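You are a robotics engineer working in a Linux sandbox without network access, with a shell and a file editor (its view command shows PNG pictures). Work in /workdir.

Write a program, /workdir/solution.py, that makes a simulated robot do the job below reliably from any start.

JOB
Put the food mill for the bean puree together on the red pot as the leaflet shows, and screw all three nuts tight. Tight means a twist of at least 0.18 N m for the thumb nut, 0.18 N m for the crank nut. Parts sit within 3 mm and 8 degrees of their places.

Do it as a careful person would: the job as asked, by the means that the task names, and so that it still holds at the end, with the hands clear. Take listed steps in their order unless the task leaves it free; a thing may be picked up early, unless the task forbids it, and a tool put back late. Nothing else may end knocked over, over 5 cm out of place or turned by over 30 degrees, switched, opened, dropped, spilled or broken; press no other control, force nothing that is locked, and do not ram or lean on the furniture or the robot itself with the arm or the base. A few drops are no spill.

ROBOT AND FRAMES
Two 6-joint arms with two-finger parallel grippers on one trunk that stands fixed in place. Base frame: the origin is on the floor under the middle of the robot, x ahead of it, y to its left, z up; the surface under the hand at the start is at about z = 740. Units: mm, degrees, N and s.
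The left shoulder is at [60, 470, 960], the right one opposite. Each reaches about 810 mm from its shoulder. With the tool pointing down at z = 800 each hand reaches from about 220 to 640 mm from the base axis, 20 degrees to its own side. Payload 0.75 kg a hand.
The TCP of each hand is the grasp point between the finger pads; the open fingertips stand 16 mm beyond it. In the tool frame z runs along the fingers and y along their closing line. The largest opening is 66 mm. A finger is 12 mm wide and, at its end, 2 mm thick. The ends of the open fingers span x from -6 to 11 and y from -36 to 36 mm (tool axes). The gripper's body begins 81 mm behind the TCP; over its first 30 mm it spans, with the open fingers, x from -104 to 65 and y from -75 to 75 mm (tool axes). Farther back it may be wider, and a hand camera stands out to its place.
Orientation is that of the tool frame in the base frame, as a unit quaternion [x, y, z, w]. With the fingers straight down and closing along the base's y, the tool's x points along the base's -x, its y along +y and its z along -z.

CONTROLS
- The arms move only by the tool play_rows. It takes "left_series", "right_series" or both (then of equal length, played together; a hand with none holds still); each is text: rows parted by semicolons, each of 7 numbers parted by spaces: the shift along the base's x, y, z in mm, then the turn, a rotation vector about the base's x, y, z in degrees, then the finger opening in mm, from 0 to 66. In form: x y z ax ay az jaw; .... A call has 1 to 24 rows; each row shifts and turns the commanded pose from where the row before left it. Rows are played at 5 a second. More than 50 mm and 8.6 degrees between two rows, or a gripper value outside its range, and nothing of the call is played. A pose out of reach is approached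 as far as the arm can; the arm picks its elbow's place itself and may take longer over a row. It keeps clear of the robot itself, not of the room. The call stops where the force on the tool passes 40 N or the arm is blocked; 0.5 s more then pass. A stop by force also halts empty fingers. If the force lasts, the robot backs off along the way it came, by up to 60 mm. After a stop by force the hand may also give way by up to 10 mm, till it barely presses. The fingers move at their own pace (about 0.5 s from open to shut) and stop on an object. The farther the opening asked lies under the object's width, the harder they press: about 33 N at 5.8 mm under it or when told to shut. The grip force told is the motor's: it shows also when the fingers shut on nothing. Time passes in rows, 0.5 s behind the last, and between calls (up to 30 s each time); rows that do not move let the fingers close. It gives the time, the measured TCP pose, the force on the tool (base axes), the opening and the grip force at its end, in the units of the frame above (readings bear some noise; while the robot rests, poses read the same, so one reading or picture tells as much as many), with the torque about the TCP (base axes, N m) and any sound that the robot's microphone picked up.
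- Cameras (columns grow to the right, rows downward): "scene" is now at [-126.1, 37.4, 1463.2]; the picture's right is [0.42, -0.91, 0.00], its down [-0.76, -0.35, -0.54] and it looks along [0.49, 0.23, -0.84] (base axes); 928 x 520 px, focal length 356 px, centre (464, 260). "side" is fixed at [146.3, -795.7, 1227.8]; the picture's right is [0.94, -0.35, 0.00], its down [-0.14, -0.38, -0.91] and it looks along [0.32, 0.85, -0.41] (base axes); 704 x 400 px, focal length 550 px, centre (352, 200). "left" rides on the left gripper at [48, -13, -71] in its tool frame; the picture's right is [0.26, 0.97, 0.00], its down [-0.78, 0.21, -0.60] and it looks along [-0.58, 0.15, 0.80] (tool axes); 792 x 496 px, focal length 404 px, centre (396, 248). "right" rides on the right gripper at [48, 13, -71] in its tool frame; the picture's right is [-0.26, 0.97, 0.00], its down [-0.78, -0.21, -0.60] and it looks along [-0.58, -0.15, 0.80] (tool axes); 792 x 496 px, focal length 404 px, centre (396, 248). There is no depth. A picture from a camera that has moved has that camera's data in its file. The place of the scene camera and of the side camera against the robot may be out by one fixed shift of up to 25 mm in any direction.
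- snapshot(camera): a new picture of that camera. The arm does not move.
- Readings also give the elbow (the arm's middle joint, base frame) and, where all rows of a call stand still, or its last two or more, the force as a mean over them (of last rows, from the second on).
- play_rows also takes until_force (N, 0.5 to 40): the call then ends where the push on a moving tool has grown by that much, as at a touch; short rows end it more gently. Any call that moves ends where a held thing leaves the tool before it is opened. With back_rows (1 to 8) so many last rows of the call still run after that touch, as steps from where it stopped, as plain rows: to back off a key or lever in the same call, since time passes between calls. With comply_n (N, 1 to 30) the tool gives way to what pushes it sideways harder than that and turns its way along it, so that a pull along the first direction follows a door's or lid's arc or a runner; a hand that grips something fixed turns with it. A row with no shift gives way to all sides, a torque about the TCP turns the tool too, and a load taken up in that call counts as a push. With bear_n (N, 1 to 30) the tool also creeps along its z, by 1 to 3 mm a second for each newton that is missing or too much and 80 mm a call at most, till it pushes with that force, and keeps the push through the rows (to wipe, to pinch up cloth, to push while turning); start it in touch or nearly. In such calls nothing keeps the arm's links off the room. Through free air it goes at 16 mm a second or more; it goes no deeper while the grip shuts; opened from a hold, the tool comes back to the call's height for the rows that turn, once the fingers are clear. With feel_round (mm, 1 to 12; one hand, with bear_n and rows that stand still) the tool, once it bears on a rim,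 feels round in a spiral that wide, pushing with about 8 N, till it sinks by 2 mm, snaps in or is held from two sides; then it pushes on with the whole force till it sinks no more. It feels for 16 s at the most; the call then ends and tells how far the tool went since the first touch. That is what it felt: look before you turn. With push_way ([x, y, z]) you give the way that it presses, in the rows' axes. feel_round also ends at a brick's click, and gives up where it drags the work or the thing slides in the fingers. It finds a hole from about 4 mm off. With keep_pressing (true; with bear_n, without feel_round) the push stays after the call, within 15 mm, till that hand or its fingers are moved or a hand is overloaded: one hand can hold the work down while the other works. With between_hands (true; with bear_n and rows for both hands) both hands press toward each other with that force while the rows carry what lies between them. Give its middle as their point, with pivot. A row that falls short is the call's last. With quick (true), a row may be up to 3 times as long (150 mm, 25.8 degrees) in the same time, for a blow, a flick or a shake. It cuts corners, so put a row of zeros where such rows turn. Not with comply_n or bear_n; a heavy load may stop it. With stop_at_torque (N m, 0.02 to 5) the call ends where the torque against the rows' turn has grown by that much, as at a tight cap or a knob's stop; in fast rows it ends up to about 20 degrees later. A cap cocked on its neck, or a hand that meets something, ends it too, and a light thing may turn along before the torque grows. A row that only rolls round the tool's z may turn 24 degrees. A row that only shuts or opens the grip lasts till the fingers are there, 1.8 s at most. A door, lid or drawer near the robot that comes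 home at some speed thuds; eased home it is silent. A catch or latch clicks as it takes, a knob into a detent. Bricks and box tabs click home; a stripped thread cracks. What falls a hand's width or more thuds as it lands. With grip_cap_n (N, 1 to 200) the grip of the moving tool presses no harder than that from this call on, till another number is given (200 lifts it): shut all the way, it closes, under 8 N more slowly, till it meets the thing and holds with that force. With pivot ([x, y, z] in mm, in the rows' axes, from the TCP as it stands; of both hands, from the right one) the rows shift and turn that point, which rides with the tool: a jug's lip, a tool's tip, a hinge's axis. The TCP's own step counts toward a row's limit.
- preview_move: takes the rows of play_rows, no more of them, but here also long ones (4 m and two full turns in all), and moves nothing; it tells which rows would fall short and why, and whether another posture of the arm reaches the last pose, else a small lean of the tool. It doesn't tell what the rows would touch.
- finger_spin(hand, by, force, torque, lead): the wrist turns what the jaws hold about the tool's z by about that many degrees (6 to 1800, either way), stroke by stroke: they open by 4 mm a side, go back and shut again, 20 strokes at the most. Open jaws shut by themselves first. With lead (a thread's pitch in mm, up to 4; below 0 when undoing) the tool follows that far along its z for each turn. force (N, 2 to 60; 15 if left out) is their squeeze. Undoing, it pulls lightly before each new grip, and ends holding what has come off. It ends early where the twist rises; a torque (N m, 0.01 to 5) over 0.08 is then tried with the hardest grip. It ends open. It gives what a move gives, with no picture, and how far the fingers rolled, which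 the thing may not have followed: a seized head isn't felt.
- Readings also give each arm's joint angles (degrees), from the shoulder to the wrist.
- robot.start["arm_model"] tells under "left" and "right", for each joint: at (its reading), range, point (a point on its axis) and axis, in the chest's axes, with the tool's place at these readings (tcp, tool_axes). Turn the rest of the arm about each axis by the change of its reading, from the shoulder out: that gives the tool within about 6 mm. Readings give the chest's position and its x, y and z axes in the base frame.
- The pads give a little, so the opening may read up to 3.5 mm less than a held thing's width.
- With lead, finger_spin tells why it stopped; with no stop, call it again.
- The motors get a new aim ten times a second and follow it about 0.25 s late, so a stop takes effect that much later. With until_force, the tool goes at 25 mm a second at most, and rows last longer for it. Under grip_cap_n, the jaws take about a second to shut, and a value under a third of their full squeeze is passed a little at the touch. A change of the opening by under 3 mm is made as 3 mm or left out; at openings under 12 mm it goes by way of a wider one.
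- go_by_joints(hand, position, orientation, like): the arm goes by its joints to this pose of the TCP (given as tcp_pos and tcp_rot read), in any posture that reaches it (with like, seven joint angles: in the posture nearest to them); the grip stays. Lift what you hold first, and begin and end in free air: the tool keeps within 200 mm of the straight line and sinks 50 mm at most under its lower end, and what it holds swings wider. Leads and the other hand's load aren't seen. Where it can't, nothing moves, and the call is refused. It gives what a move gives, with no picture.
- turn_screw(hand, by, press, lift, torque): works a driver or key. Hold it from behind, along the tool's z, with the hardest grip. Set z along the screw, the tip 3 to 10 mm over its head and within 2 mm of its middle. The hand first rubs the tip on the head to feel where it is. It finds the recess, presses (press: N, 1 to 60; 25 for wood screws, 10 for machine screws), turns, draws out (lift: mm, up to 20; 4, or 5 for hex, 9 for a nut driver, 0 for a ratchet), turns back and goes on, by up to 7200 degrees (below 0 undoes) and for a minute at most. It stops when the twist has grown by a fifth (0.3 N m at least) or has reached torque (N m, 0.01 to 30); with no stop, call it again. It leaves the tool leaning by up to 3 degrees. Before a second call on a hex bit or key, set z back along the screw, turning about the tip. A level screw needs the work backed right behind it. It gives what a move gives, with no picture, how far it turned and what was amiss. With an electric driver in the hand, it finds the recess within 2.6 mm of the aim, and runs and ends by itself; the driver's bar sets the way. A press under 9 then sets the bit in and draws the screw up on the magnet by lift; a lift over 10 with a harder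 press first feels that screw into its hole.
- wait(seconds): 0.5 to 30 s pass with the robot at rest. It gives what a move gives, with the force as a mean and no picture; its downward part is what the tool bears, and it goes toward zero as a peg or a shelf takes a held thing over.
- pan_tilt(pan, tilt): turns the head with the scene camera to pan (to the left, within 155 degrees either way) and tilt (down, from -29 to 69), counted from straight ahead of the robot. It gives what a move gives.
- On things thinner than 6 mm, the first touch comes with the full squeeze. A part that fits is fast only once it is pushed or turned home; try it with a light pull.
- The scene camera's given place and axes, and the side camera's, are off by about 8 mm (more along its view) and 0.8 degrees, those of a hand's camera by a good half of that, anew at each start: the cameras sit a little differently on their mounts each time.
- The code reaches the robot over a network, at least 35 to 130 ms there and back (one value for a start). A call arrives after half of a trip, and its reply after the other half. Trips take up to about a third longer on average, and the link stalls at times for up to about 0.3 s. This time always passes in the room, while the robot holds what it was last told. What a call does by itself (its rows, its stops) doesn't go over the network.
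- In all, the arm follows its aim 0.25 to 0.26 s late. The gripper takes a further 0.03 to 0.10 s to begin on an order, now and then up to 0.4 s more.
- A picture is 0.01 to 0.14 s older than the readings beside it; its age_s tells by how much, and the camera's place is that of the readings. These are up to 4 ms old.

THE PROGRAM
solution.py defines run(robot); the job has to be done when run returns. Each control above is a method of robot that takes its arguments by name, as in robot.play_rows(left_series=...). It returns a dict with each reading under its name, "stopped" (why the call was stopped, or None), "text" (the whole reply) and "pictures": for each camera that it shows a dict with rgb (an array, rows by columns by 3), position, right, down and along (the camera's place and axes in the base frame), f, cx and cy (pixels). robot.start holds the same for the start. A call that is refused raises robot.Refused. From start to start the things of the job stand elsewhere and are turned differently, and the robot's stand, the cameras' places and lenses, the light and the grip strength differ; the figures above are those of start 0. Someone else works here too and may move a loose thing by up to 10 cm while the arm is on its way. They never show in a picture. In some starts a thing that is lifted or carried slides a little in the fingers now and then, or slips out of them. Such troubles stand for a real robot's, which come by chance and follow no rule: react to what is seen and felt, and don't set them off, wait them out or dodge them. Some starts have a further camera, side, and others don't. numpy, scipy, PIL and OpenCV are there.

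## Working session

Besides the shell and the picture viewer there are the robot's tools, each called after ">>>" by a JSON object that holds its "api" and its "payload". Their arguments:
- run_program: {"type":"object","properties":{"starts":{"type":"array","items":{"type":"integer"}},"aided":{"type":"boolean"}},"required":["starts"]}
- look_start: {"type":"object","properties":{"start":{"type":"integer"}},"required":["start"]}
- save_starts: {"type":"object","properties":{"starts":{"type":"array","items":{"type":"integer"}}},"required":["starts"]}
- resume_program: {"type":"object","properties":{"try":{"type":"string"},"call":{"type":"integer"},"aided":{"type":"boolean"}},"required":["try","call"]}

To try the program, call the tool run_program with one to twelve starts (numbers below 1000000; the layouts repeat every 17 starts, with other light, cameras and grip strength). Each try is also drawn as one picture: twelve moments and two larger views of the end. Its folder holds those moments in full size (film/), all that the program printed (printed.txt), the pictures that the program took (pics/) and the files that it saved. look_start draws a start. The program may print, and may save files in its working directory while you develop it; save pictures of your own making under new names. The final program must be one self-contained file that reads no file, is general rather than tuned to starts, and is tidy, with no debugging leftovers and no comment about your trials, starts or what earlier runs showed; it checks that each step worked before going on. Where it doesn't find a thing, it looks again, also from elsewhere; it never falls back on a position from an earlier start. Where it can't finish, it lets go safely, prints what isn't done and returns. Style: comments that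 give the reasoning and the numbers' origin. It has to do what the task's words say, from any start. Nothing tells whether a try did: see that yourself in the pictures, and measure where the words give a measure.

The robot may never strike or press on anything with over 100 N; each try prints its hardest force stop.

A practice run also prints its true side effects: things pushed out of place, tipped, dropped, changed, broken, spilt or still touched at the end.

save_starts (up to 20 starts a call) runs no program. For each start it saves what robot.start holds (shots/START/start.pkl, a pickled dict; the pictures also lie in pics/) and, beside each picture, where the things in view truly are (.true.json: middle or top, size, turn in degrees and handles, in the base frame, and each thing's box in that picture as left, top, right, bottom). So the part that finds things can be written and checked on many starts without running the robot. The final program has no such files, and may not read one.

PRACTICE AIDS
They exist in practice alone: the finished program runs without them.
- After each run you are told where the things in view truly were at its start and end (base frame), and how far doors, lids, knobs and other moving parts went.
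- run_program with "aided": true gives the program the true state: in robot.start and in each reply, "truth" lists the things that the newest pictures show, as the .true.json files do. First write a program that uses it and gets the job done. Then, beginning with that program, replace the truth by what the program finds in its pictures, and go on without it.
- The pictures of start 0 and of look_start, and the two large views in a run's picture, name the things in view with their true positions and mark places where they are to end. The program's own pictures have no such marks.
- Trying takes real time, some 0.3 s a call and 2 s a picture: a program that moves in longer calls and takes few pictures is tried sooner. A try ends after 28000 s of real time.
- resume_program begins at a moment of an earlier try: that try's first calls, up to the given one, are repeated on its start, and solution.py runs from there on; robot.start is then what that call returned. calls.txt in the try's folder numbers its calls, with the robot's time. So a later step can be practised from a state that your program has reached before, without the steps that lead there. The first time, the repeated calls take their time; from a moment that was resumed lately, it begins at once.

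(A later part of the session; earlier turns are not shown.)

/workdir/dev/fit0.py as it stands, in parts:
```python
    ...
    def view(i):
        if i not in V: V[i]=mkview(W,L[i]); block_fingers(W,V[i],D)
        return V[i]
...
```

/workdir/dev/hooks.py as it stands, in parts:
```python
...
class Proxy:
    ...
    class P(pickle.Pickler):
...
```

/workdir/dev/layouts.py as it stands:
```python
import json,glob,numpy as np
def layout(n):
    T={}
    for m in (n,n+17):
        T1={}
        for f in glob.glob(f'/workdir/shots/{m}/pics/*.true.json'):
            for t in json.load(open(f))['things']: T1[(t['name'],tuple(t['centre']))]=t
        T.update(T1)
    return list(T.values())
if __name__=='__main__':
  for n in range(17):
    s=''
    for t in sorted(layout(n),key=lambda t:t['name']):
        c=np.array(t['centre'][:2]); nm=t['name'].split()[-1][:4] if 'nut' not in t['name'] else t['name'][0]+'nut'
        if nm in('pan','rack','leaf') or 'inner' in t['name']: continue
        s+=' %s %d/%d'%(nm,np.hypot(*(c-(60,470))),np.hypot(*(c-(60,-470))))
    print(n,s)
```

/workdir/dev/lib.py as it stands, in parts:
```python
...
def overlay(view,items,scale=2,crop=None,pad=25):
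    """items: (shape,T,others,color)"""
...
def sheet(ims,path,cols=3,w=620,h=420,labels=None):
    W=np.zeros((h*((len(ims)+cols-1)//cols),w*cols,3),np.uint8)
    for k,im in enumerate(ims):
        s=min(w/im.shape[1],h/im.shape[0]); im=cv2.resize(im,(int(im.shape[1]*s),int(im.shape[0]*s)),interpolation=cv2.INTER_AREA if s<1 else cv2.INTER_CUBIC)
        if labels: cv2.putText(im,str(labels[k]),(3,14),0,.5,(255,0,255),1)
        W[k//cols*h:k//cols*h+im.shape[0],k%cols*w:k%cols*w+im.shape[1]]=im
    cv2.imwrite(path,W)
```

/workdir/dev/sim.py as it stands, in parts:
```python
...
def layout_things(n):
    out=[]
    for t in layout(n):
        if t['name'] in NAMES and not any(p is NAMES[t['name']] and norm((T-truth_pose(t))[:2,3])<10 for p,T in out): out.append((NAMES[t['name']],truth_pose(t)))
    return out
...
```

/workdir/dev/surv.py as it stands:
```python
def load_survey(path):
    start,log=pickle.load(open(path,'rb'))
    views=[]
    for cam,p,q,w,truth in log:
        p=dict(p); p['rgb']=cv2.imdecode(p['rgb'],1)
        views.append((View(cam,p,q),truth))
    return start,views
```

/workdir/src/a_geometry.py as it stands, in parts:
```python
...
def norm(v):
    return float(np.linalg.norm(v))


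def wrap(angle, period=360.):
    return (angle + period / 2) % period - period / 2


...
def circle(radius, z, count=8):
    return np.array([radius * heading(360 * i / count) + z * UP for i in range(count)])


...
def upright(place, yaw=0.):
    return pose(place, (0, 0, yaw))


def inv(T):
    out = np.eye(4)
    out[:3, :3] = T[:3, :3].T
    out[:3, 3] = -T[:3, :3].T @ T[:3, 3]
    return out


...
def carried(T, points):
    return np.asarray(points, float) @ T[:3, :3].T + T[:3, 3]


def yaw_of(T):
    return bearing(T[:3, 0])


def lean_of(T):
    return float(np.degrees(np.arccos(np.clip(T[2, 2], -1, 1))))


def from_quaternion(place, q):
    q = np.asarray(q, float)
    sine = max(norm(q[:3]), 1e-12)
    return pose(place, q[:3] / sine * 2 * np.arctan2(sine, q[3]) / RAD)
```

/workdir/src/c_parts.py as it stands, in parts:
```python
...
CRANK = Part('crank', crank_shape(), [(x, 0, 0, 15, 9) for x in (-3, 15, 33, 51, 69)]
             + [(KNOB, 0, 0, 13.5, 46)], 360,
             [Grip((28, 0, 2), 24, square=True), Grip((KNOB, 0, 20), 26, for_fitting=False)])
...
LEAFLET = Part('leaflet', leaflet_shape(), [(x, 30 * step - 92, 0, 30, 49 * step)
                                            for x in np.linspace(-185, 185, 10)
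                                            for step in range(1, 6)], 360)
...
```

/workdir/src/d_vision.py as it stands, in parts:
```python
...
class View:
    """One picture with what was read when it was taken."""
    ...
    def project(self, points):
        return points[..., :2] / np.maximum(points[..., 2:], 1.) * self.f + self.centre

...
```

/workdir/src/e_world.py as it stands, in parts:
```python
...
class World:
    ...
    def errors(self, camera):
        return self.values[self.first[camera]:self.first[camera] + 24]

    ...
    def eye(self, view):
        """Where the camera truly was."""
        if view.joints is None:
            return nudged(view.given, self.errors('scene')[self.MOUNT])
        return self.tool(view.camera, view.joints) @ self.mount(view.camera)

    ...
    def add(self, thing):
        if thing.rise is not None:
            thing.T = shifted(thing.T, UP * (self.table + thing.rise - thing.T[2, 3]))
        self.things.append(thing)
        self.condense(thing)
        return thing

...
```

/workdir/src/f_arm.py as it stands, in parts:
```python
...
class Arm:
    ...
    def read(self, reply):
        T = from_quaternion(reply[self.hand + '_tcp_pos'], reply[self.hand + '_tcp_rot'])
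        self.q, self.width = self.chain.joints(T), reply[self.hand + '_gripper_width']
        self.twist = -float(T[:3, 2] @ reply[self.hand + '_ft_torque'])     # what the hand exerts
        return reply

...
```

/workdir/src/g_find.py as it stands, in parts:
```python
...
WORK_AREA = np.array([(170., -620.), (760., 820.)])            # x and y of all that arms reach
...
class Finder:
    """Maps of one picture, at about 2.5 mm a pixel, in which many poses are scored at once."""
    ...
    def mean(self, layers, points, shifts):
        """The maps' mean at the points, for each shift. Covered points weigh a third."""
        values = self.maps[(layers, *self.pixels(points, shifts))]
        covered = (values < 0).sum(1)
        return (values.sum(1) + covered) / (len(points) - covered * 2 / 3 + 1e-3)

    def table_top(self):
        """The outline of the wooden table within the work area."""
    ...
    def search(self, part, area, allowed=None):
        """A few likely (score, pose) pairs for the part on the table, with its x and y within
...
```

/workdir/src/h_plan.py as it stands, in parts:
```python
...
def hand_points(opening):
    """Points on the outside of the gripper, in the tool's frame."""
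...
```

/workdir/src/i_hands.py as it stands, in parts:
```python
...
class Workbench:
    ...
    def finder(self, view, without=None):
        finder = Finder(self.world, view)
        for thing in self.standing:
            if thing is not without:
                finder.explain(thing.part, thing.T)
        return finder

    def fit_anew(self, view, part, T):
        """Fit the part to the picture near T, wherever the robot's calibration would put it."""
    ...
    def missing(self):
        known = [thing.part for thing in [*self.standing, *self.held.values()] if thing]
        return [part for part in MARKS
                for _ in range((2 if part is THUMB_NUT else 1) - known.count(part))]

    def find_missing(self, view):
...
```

```bash
cd /workdir; cat dev/t_find2.py dev/sim.py dev/lib.py | head -90; python - <<'EOF'
import cv2,numpy as np,glob
ims=[]
for s in (9,10):
    f=sorted(glob.glob('runs/020_start%d/pics/*scene.png'%s))[-1]; print(f)
    im=cv2.imread(f)[90:400,230:760]; ims.append(cv2.resize(im,None,fx=2.6,fy=2.6,interpolation=cv2.INTER_CUBIC))
cv2.imwrite('/tmp/m.png',np.vstack(ims))
EOF
```

```text
exec(open('/workdir/dev/sim.py').read()); exec(open('/workdir/dev/surv.py').read())
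import time
class R: pass
def block(w,view,hand,width=66):
    to_camera = inv(w.mount(hand))
    for corners in ([(7.8, 0, 16.2), (-1.8, 0, 16.2), (7.8, 2.5, 16.2), (-24, 6, -45),(-24, 29, -45), (20.5, 29, -45), (20.5, 4, -45)],[(18, 3, -28), (18, 24, -26), (31, 4, -46), (31, 32, -46), (-24, 6, -45),(-24, 32, -45)]):
        for side in (1, -1): view.block(carried(to_camera, (np.array(corners) + (0, width / 2, 0)) * (1, side, 1)), 3)
for path in sorted(glob.glob('/workdir/runs/*/survey.pkl'),key=lambda p:int(p.split('start')[1].split('/')[0])):
    n=int(path.split('start')[1].split('/')[0])
    if len(sys.argv)>1 and str(n) not in sys.argv[1:]: continue
    s,v=load_survey(path); w=World(s); line=''
    for view,_ in v[1:]:
        f=w.add(Thing(None,np.eye(4),[.1]*6,view.camera)); T,C=w.expect(view,f); w.learn(f,Fit(view,finger_shape(66),T,C))
        block(w,view,view.camera); F=Finder(w,view)
        for part,Tt in layout_things(n%17):
            Tc=inv(w.eye(view))@Tt; o=Outline(view,part.shape,Tc)
            if len(o)<.75*o.possible or norm(Tc[:3,3])>600: continue
            out=[]
            for sc,T in F.search(part,Tt[:2,3]+np.array([[-78],[78]])):
                th=w.add(Thing(part,T,(2,2,.2,.1,.1,4),rise=0.)); Tc,C=w.expect(view,th); C[:2]=C[:,:2]=0; C[0,0]=C[1,1]=9; f=Fit(view,part.shape,Tc,C); w.things.remove(th)
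                out.append((sc*f.support,sc,f.support,w.eye(view)@f.T if f.support else T))
            _,sc,sup,T=max(out,key=lambda e:e[0]); d=norm((T-Tt)[:2,3]); y=wrap(yaw_of(T)-yaw_of(Tt),part.period or 1)
            line+=' %s %d/%d'%(part.name.split()[-1][:2],100*sc,100*sup)+('!!%d'%d if d>45 else '')+('(y%d)'%y if abs(y)>8 else '')
        line+=' |'
    print(n,line,flush=True)
exec(open('/workdir/dev/lib.py').read().replace("os.path.dirname(os.path.abspath(__file__))","'/workdir/dev'"))
sys.path.insert(0,'/workdir/dev')
from layouts import layout
NAMES={'enamel pot':POT,'mill bowl':BOWL,'sieve disc':SIEVE,'mill paddle':PADDLE,'spacer bush':BUSH,'bridge bar':BAR,'crank':CRANK,'thumb nut':THUMB_NUT,'crank nut':CRANK_NUT}
def truth_pose(t):
    p=NAMES[t['name']]; c=np.array(t['centre'],float); c[2]=t['foot_top_z'][0]
    if p is CRANK: c-=33*heading(t['yaw'])
    return upright(c,t['yaw'])
def layout_things(n):
    out=[]
    for t in layout(n):
        if t['name'] in NAMES and not any(p is NAMES[t['name']] and norm((T-truth_pose(t))[:2,3])<10 for p,T in out): out.append((NAMES[t['name']],truth_pose(t)))
    return out
def leaflet(n): return ([t for t in layout(n) if t['name']=='leaflet']+[dict(centre=[2000,0,0],yaw=0)])[0]
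S=0.42
def px(p): return (int((760-p[1])*S),int((860-p[0])*S))
def plot(n,things,extra=()):
    im=np.full((int(860*S),int(1250*S),3),255,np.uint8)
    cv2.line(im,px((186,760)),px((186,-500)),(0,0,0),1)
    cv2.circle(im,px((60,470)),int(572*S),(255,150,150),1); cv2.circle(im,px((60,-470)),int(585*S),(150,150,255),1); cv2.circle(im,px((60,-470)),int(700*S),(200,200,255),1)
    L=leaflet(n); P=carried(upright(L['centre'],L['yaw']),[(-210,-96,0),(210,-96,0),(210,96,0),(-210,96,0)]); cv2.polylines(im,[np.array([px(p) for p in P])],True,(0,150,150),1)
    for col,lst in (((0,0,0),things),((0,160,0),extra)):
      for p,T in lst:
        for r in bodies_at(p,T): cv2.circle(im,px(r),int(r[3]*S),(0,0,255) if p in(POT,CRANK_NUT) and col==(0,0,0) else col,1)
        cv2.putText(im,p.name.split()[-1][:3] if p is not THUMB_NUT else 'tn',px(T[:3,3]+(0,-14,0)),0,.35,(200,0,200),1)
    cv2.putText(im,str(n),(5,20),0,.7,(0,0,0),2)
    return im
import glob,os,pickle,json,sys
_src=os.path.join(os.path.dirname(os.path.abspath(__file__)),'..','src')
for _f in sorted(glob.glob(_src+'/[a-y]_*.py')): exec(compile(open(_f).read(),_f,'exec'))
np.set_printoptions(suppress=True,linewidth=200,precision=2)
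def overlay(view,items,scale=2,crop=None,pad=25):
    """items: (shape,T,others,color)"""
    im=cv2.resize(view.rgb[...,::-1],None,fx=scale,fy=scale,interpolation=cv2.INTER_CUBIC); allp=[]
    for it in items:
        o=Outline(view,it[0],it[1],it[2] if len(it)>2 else ())
        for p in o.pixels: cv2.circle(im,tuple(np.rint(((p+.5)*scale-.5)*16).astype(int)),16,it[3] if len(it)>3 else (0,255,0),-1,cv2.LINE_AA,4)
        allp.append(o.pixels)
    allp=np.vstack(allp) if allp else []
    if crop and len(allp):
        lo=np.maximum((allp.min(0)-pad)*scale,0).astype(int); hi=((allp.max(0)+pad)*scale).astype(int); im=im[lo[1]:hi[1],lo[0]:hi[0]]
    return im
def sheet(ims,path,cols=3,w=620,h=420,labels=None):
    W=np.zeros((h*((len(ims)+cols-1)//cols),w*cols,3),np.uint8)
    for k,im in enumerate(ims):
        s=min(w/im.shape[1],h/im.shape[0]); im=cv2.resize(im,(int(im.shape[1]*s),int(im.shape[0]*s)),interpolation=cv2.INTER_AREA if s<1 else cv2.INTER_CUBIC)
        if labels: cv2.putText(im,str(labels[k]),(3,14),0,.5,(255,0,255),1)
        W[k//cols*h:k//cols*h+im.shape[0],k%cols*w:k%cols*w+im.shape[1]]=im
    cv2.imwrite(path,W)
runs/020_start9/pics/006_scene.png
runs/020_start10/pics/007_scene.png
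```

View /tmp/m.png

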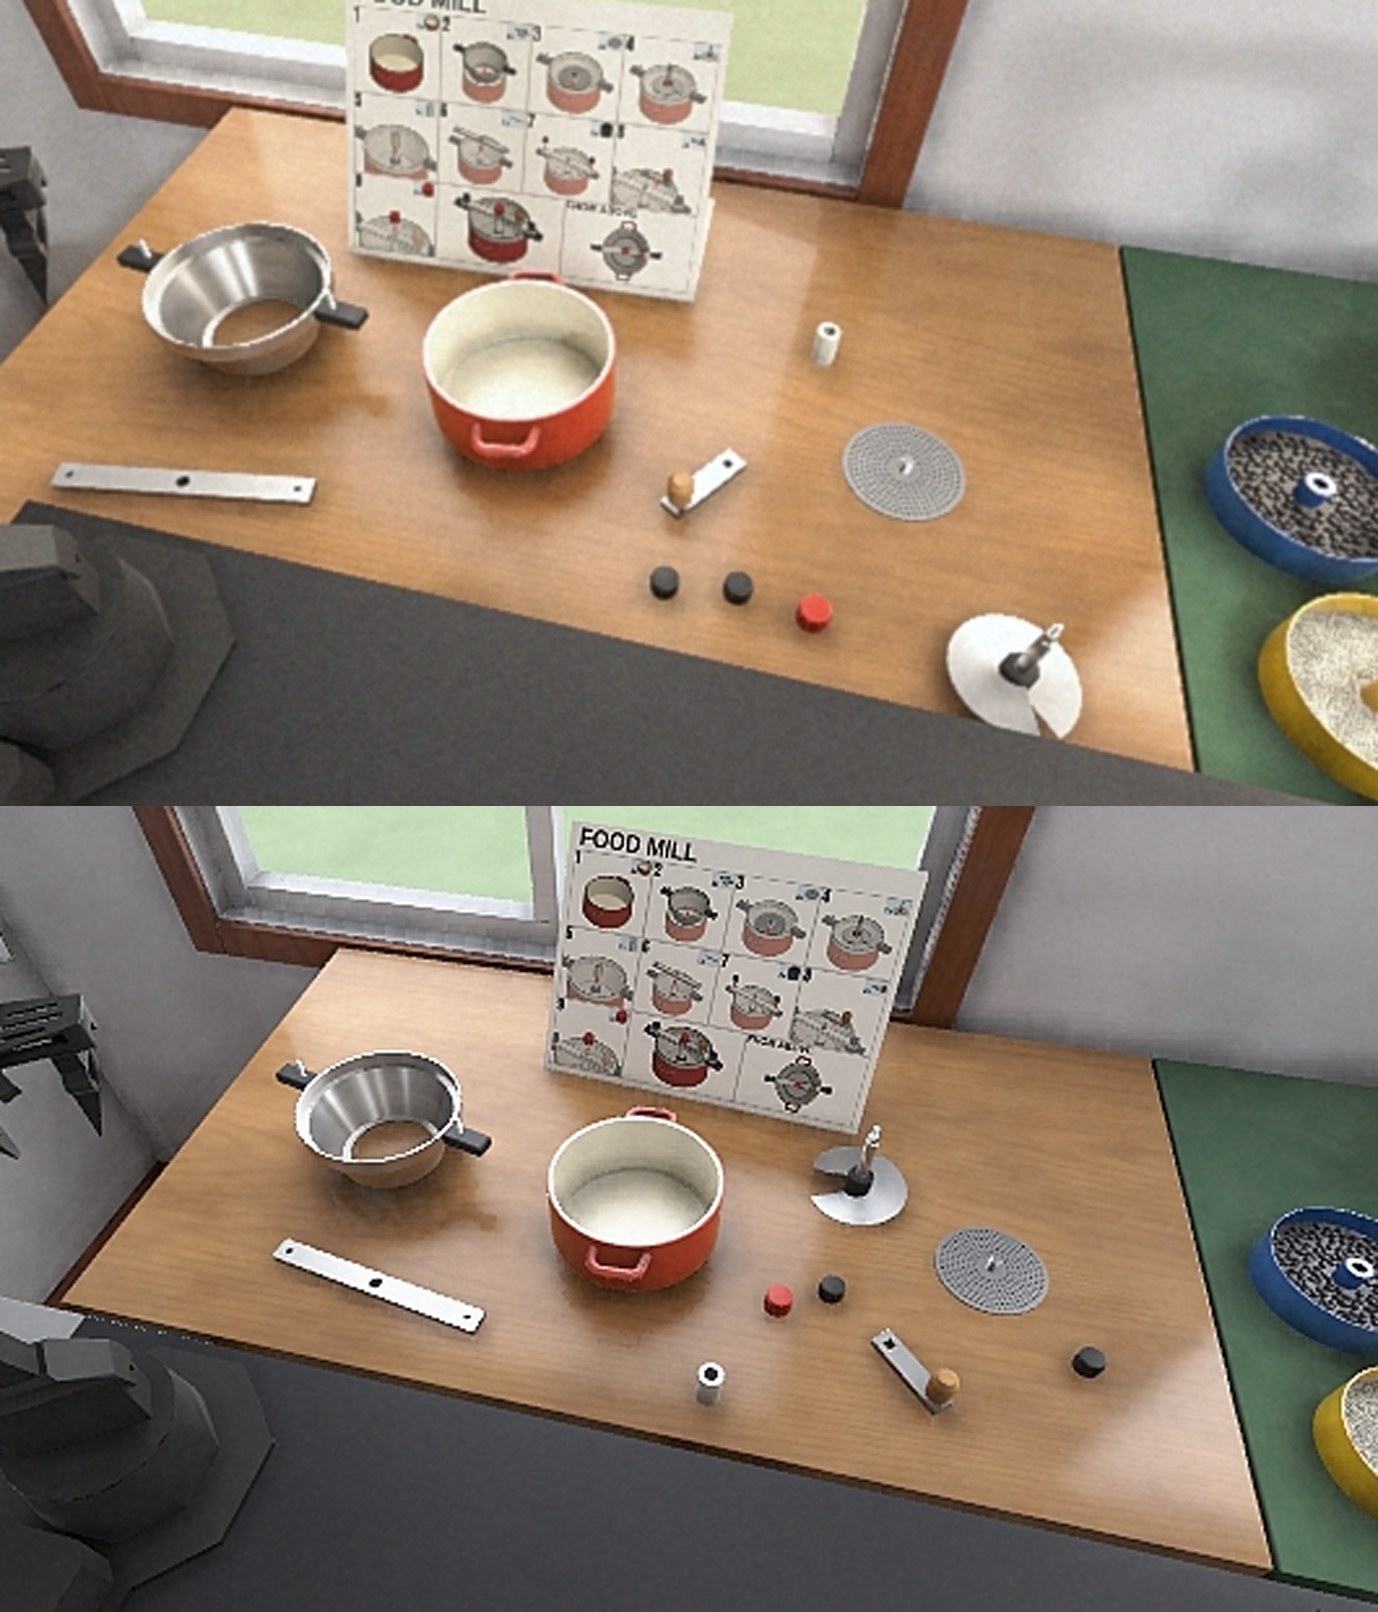

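```bash
cd /workdir; cat dev/t_find.py dev/surv.py dev/t_survey.py; ls runs/018_start0/pics runs/018_start0 | tr '\n' ' '; ls runs/*/survey.pkl | wc -l
```

```text
exec(open('/workdir/dev/sim.py').read()); exec(open('/workdir/dev/surv.py').read())
import time
def best(w,F,view,part,hull):
    out=[]
    for sc,T in F.search(part,WORK_AREA+((300,0),(140,0)) if part is LEAFLET else WORK_AREA,None if part is LEAFLET else hull):
        th=w.add(Thing(part,T,(2,2,.2,.1,.1,4),rise=0.)); Tc,C=w.expect(view,th); C[:2]=C[:,:2]=0; C[0,0]=C[1,1]=9; f=Fit(view,part.shape,Tc,C); w.things.remove(th)
        out.append((sc*f.support*min(f.shown*1.5,1),sc*min(f.shown*1.5,1),f.support,w.eye(view)@f.T if f.support else T))
    return max(out,key=lambda e:e[0])
ims=[]
for path in sorted(glob.glob('/workdir/runs/*/survey.pkl'),key=lambda p:int(p.split('start')[1].split('/')[0])):
    n=int(path.split('start')[1].split('/')[0])
    if len(sys.argv)>1 and str(n) not in sys.argv[1:]: continue
    s,v=load_survey(path); w=World(s); t0=time.time(); view=v[0][0]
    F=Finder(w,view); hull=F.table_top(); truth=layout_things(n%17); L=leaflet(n%17); truth.append((LEAFLET,upright(L['centre'],L['yaw']))); line=''; found=[]; items=[]
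    for part in (POT,LEAFLET,BOWL,PADDLE,SIEVE,BAR,CRANK,CRANK_NUT,THUMB_NUT,THUMB_NUT,BUSH):
        tot,sc,sup,T=best(w,F,view,part,hull)
        d=min(((norm((T-Tt)[:2,3]),wrap(yaw_of(T)-yaw_of(Tt),part.period or 1)) for p,Tt in truth if p is part))
        F.explain(part,T); found.append(part); items.append((part.shape,inv(w.eye(view))@T))
        line+=' %s %d/%d'%(part.name.split()[-1][:2],100*sc,100*sup)+('!!' if 45<d[0]<1000 else '')+('(y%d)'%d[1] if abs(d[1])>8 and d[0]<1000 else '')
    t1=time.time()
    line+=' | '+' '.join('%d/%d'%tuple(100*np.array(best(w,F,view,p,hull)[1:3])) for p in dict.fromkeys(found) if p is not LEAFLET)
    print(n,line,'%.0fs'%(t1-t0),flush=True)
    im=overlay(view,items,1); P=view.project(carried(inv(w.eye(view)),np.c_[hull[:,0],np.full(len(hull),740.)])); cv2.polylines(im,[P.astype(np.int32)],True,(255,0,0),1); ims.append(im[60:420,180:830])
sheet(ims[-12:],'/tmp/a.png',3,600,330)
def load_survey(path):
    start,log=pickle.load(open(path,'rb'))
    views=[]
    for cam,p,q,w,truth in log:
        p=dict(p); p['rgb']=cv2.imdecode(p['rgb'],1)
        views.append((View(cam,p,q),truth))
    return start,views

def main(robot):
    job=Assembly(robot); log=[]
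    job.park(job.left); job.park(job.right)
    job.robot.pan_tilt(pan=14,tilt=52)
    def keep(cam,arm=None):
        o=job.robot.snapshot(camera=cam); p=dict(o['pictures'][cam]); p['rgb']=cv2.imencode('.png',np.asarray(p['rgb']))[1]
        log.append((cam,p,None if arm is None else arm.q,None if arm is None else arm.width,o.get('truth')))
    keep('scene')
    for arm,bs in ((job.left,(0,-45)),(job.right,(20,52))):
        for b in bs:
            T=upright(arm.chain.shoulder+330*heading(b)+100*UP,b)@pose(turn=(0,15,0))@DOWN
            arm.swing(T); keep(arm.hand,arm)
        job.park(arm)
    start={k:v for k,v in robot.start.items()}
    start['pictures']={k:{**v,'rgb':np.zeros((8,8,3),np.uint8)} for k,v in start['pictures'].items()}
    pickle.dump((start,log),open('survey.pkl','wb'))
runs/018_start0: calls.txt film film.png pics printed.txt solution.py survey.pkl  runs/018_start0/pics: 000_left.json 000_left.png 000_right.json 000_right.png 000_scene.json 000_scene.png 000_side.json 000_side.png 007_scene.json 007_scene.png 009_left.json 009_left.png 012_left.json 012_left.png 016_right.json 016_right.png 018_right.json 018_right.png 12
```

```bash
cd /workdir; cat > dev/t_surv.py <<'EOF'
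"""offline survey test on all saved head pictures: python dev/t_surv.py [filter]"""
exec(open('/workdir/dev/sim.py').read())
import time
def note(*a): LOG.append(a)
def trace(*a): pass
def pic(f):
    j=json.load(open(f[:-4]+'.json')); j['rgb']=cv2.imread(f)[...,::-1].copy(); return j
class R: pass
seen=set()
files=[]
for d in sorted(glob.glob('/workdir/runs/0[1-9]*')):
    n=int(d.split('start')[1]); f=sorted(glob.glob(d+'/pics/*scene.png'))
    if int(d.split('/')[-1][:3])>=18 and len(f)>1 and n not in seen and int(os.path.basename(f[1])[:3])<12: seen.add(n); files.append((n,f[1]))
for n,f in sorted(files):
    if len(sys.argv)>1 and str(n) not in sys.argv[1:]: continue
    r=R(); r.start=pickle.load(open('/workdir/shots/%d/start.pkl'%(n%17),'rb')); LOG=[]
    b=Workbench(r); view=View('scene',pic(f)); t0=time.process_time()
    b.table_top=Finder(b.world,view).table_top()
    if os.environ.get('P'):
        part=globals()[os.environ['P']]; F=b.finder(view)
        for sc,T in F.search(part,WORK_AREA,b.table_top):
            o=b.fit_anew(view,part,T); print(sc,T[:2,3],yaw_of(T),o.support,o.shown)
        continue
    b.find_missing(view); truth=layout_things(n%17); line=''
    W={a[1]+str(np.round(a[4])):a[3] for a in LOG}
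    for a in LOG:
        th=[t for t in b.standing if t.part.name==a[1]]; th=min(th,key=lambda t:norm(t.place-a[4])); p=th.part
        d=min([(norm((th.T-T)[:2,3]),wrap(yaw_of(th.T)-yaw_of(T),p.period or 1)) for q,T in truth if q is p]+[(0 if p is LEAFLET else 1e3,0)])
        line+=' %s %d'%(p.name.split()[-1][:2],100*a[3])+('!!' if d[0]>52 else '')+('(y%d)'%d[1] if abs(d[1])>9 else '')
    print(n,line,'MISSING' if b.missing() else '',[p.name for p in b.missing()] or '','%.0fs'%(time.process_time()-t0),flush=True)
EOF
P=CRANK python dev/t_surv.py 9; cat runs/020_start9/pics/006_scene.json | head -c 600
```

```text
0.47810805642400417 [440.   36.5] 144.0 0.7449956534079387 1.0
0.31477160042005264 [306.5 445. ] 102.0 0.4670632031499122 1.0
0.2822155729077109 [287.  565.5] 102.0 0.45660740085418006 1.0
{"position": [-112.8, 23.4, 1471.6], "right": [0.2412, -0.9705, 0.0], "down": [-0.7638, -0.1899, -0.6169], "along": [0.5987, 0.1488, -0.7871], "f": 342.7, "cx": 464.0, "cy": 260.0, "age_s": 0.025}
```

```bash
cd /workdir; python dev/t_surv.py 9 10; head -12 runs/020_start9/fits.txt
```

```text
9  po 22 le 17 bo 25 pa 32 di 41 ba 46 cr 13!!(y31) nu 24 nu 65 nu 61 MISSING ['spacer bush'] 15s
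10  po 25 le 34 bo 36 pa 29 di 43 ba 64 cr 39 nu 40 nu 52 nu 52 bu 35   19s
5 scene pot  OK sup 0.79 shown 1.00 [-0.    0.    8.49 -1.4  -0.82 -0.01]
5 scene leaflet  OK sup 0.60 shown 1.00 [ 0.    0.   -2.26  0.03  0.47 -0.  ]
5 scene mill bowl  OK sup 0.62 shown 1.00 [-0.   -0.   -9.95 -1.09  0.66  0.01]
5 scene paddle  OK sup 0.72 shown 1.00 [-0.    0.   -6.74 -0.11  0.4   0.  ]
5 scene sieve disc  OK sup 0.73 shown 1.00 [ 0.   -0.   -5.3   0.3  -0.31  0.  ]
5 scene bridge bar  OK sup 0.85 shown 1.00 [-0.    0.   -6.13 -0.55  0.22  0.  ]
5 scene crank  OK sup 0.49 shown 1.00 [-0.    0.   -0.87 -0.06  0.02  0.  ]
5 scene crank nut  OK sup 0.60 shown 1.00 [ 0.   -0.   -1.81  0.06 -0.12  0.  ]
5 scene thumb nut  OK sup 0.97 shown 1.00 [ 0.   -0.   -4.92  0.15 -0.38  0.  ]
5 scene thumb nut  OK sup 0.97 shown 1.00 [ 0.   -0.   -3.81  0.13 -0.27  0.  ]
7 left pot  OK sup 0.67 shown 0.85 [ 3.05  0.11  2.1  -0.66  0.53  0.93]
7 left thumb nut  -- sup 0.90 shown 0.47 [ 4.29 -0.16 -1.61  0.19 -0.2   0.53]
```

```bash
cd /workdir; cat > /tmp/dbg.py <<'EOF'
src=open('/workdir/dev/t_surv.py').read()
src=src.replace("class R: pass","""class R: pass
_s=Finder.search
def search(self,part,area,allowed=None):
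    o=_s(self,part,area,allowed)
    if part is CRANK:
        print([(round(s,2),T[:2,3].round(),round(yaw_of(T))) for s,T in o])
        cv2.imwrite('/tmp/m.png',cv2.resize(np.where(self.view.blocked[...,None]>0,self.view.rgb//2,self.view.rgb)[...,::-1],None,fx=1.5,fy=1.5))
        for s,T in o:
            f=b.fit_anew(view,part,T); print(f.support,f.shown)
    return o
Finder.search=search""")
exec(src)
EOF
python /tmp/dbg.py 9
```

```text
[(0.48, array([440.,  36.]), 144), (0.27, array([656., -46.]), -174), (0.25, array([613., -48.]), 0)]
0.47104696385439176 1.0
0.4903212819644679 1.0
0.2229305044569267 1.0
9  po 22 le 17 bo 25 pa 32 di 41 ba 46 cr 13!!(y31) nu 24 nu 65 nu 61 MISSING ['spacer bush'] 15s
```

```bash
cd /workdir; cat > /tmp/dbg.py <<'EOF'
src=open('/workdir/dev/t_surv.py').read()
src=src.replace("class R: pass","""class R: pass
_s=Finder.search
def search(self,part,area,allowed=None):
    o=_s(self,part,area,allowed)
    if part is CRANK:
        T=o[0][1]; ims=[]
        print(b.world.errors('scene')[:6],b.world.table)
        for k in range(3):
            f=b.fit_anew(view,part,T); T=b.world.eye(view)@f.T; print(f.support,T[:3,3],yaw_of(T),lean_of(T)); T=upright(T[:3,3],yaw_of(T))
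            ims.append(overlay(view,[(part.shape,f.T)],8,True,8))
        sheet(ims,'/tmp/m.png',3,450,420); sys.exit()
    return o
Finder.search=search""")
exec(src)
EOF
python /tmp/dbg.py 9
```

```text
[ 0.5  -3.79  6.92 -0.97 -0.01  0.05] 740.2297002048463
0.47104696385439176 [435.37  30.91 737.89] 147.8539310418949 0.21470975684797422
0.7535376204754795 [428.4   34.06 736.77] 143.93126675910653 0.3327976360500685
0.7657852386814293 [426.08  34.25 739.27] 144.32418357099627 0.11299050847086603
```

```bash
cd /workdir; python -c "
from PIL import Image
im=Image.open('runs/020_start3/film/10_1149s.png'); print(im.size)"; ls runs/020_start3/pics | tail -30 | tr '\n' ' '
```

```text
(640, 400)
611_left.json 611_left.png 618_left.json 618_left.png 623_left.json 623_left.png 630_left.json 630_left.png 652_left.json 652_left.png 659_left.json 659_left.png 666_left.json 666_left.png 671_left.json 671_left.png 676_left.json 676_left.png 681_left.json 681_left.png 687_left.json 687_left.png 693_left.json 693_left.png 699_left.json 699_left.png 704_left.json 704_left.png 729_left.json 729_left.png 
```

View /workdir/runs/020_start3/film/10_1149s.png

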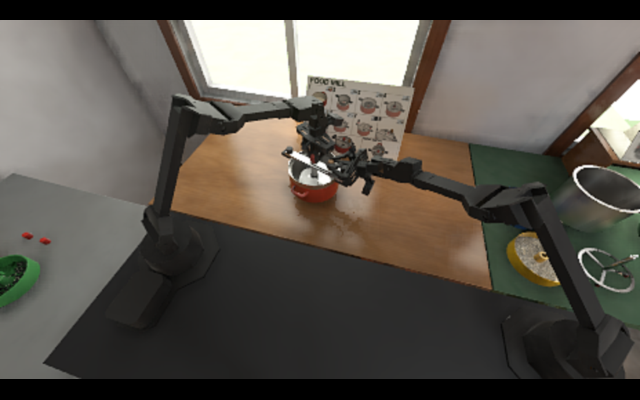

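```bash
cd /workdir; cat > /tmp/hp.py <<'EOF'
exec(open('/workdir/dev/sim.py').read())
ims=[]
for n in range(34):
    s=pickle.load(open('/workdir/shots/%d/start.pkl'%n,'rb'))
    if 'side' not in s['pictures']: continue
    v=View('scene',s['pictures']['side'])
    h=min(('left','right'),key=lambda h:norm(np.array(s[h+'_tcp_pos'])-v.given[:3,3]))
    T=from_quaternion(s[h+'_tcp_pos'],s[h+'_tcp_rot']); P=v.project(carried(inv(v.given)@T,hand_points(66)))
    if P.min(0)[0]<0 or P[:,1].mean()<20: continue
    sc=4; im=cv2.resize(v.rgb[...,::-1],None,fx=sc,fy=sc,interpolation=cv2.INTER_CUBIC); im=np.clip(255*(im/255.)**.5,0,255).astype(np.uint8)
    for p in P: cv2.circle(im,tuple(np.rint((p+.5)*sc).astype(int)),1,(0,255,0),-1)
    lo=np.maximum((P.min(0)-25)*sc,0).astype(int); hi=((P.max(0)+25)*sc).astype(int); ims.append(im[lo[1]:hi[1],lo[0]:hi[0]])
    if len(ims)==4: break
sheet(ims,'/tmp/m.png',2,700,600)
EOF
python /tmp/hp.py
```

```text
(no output)
```

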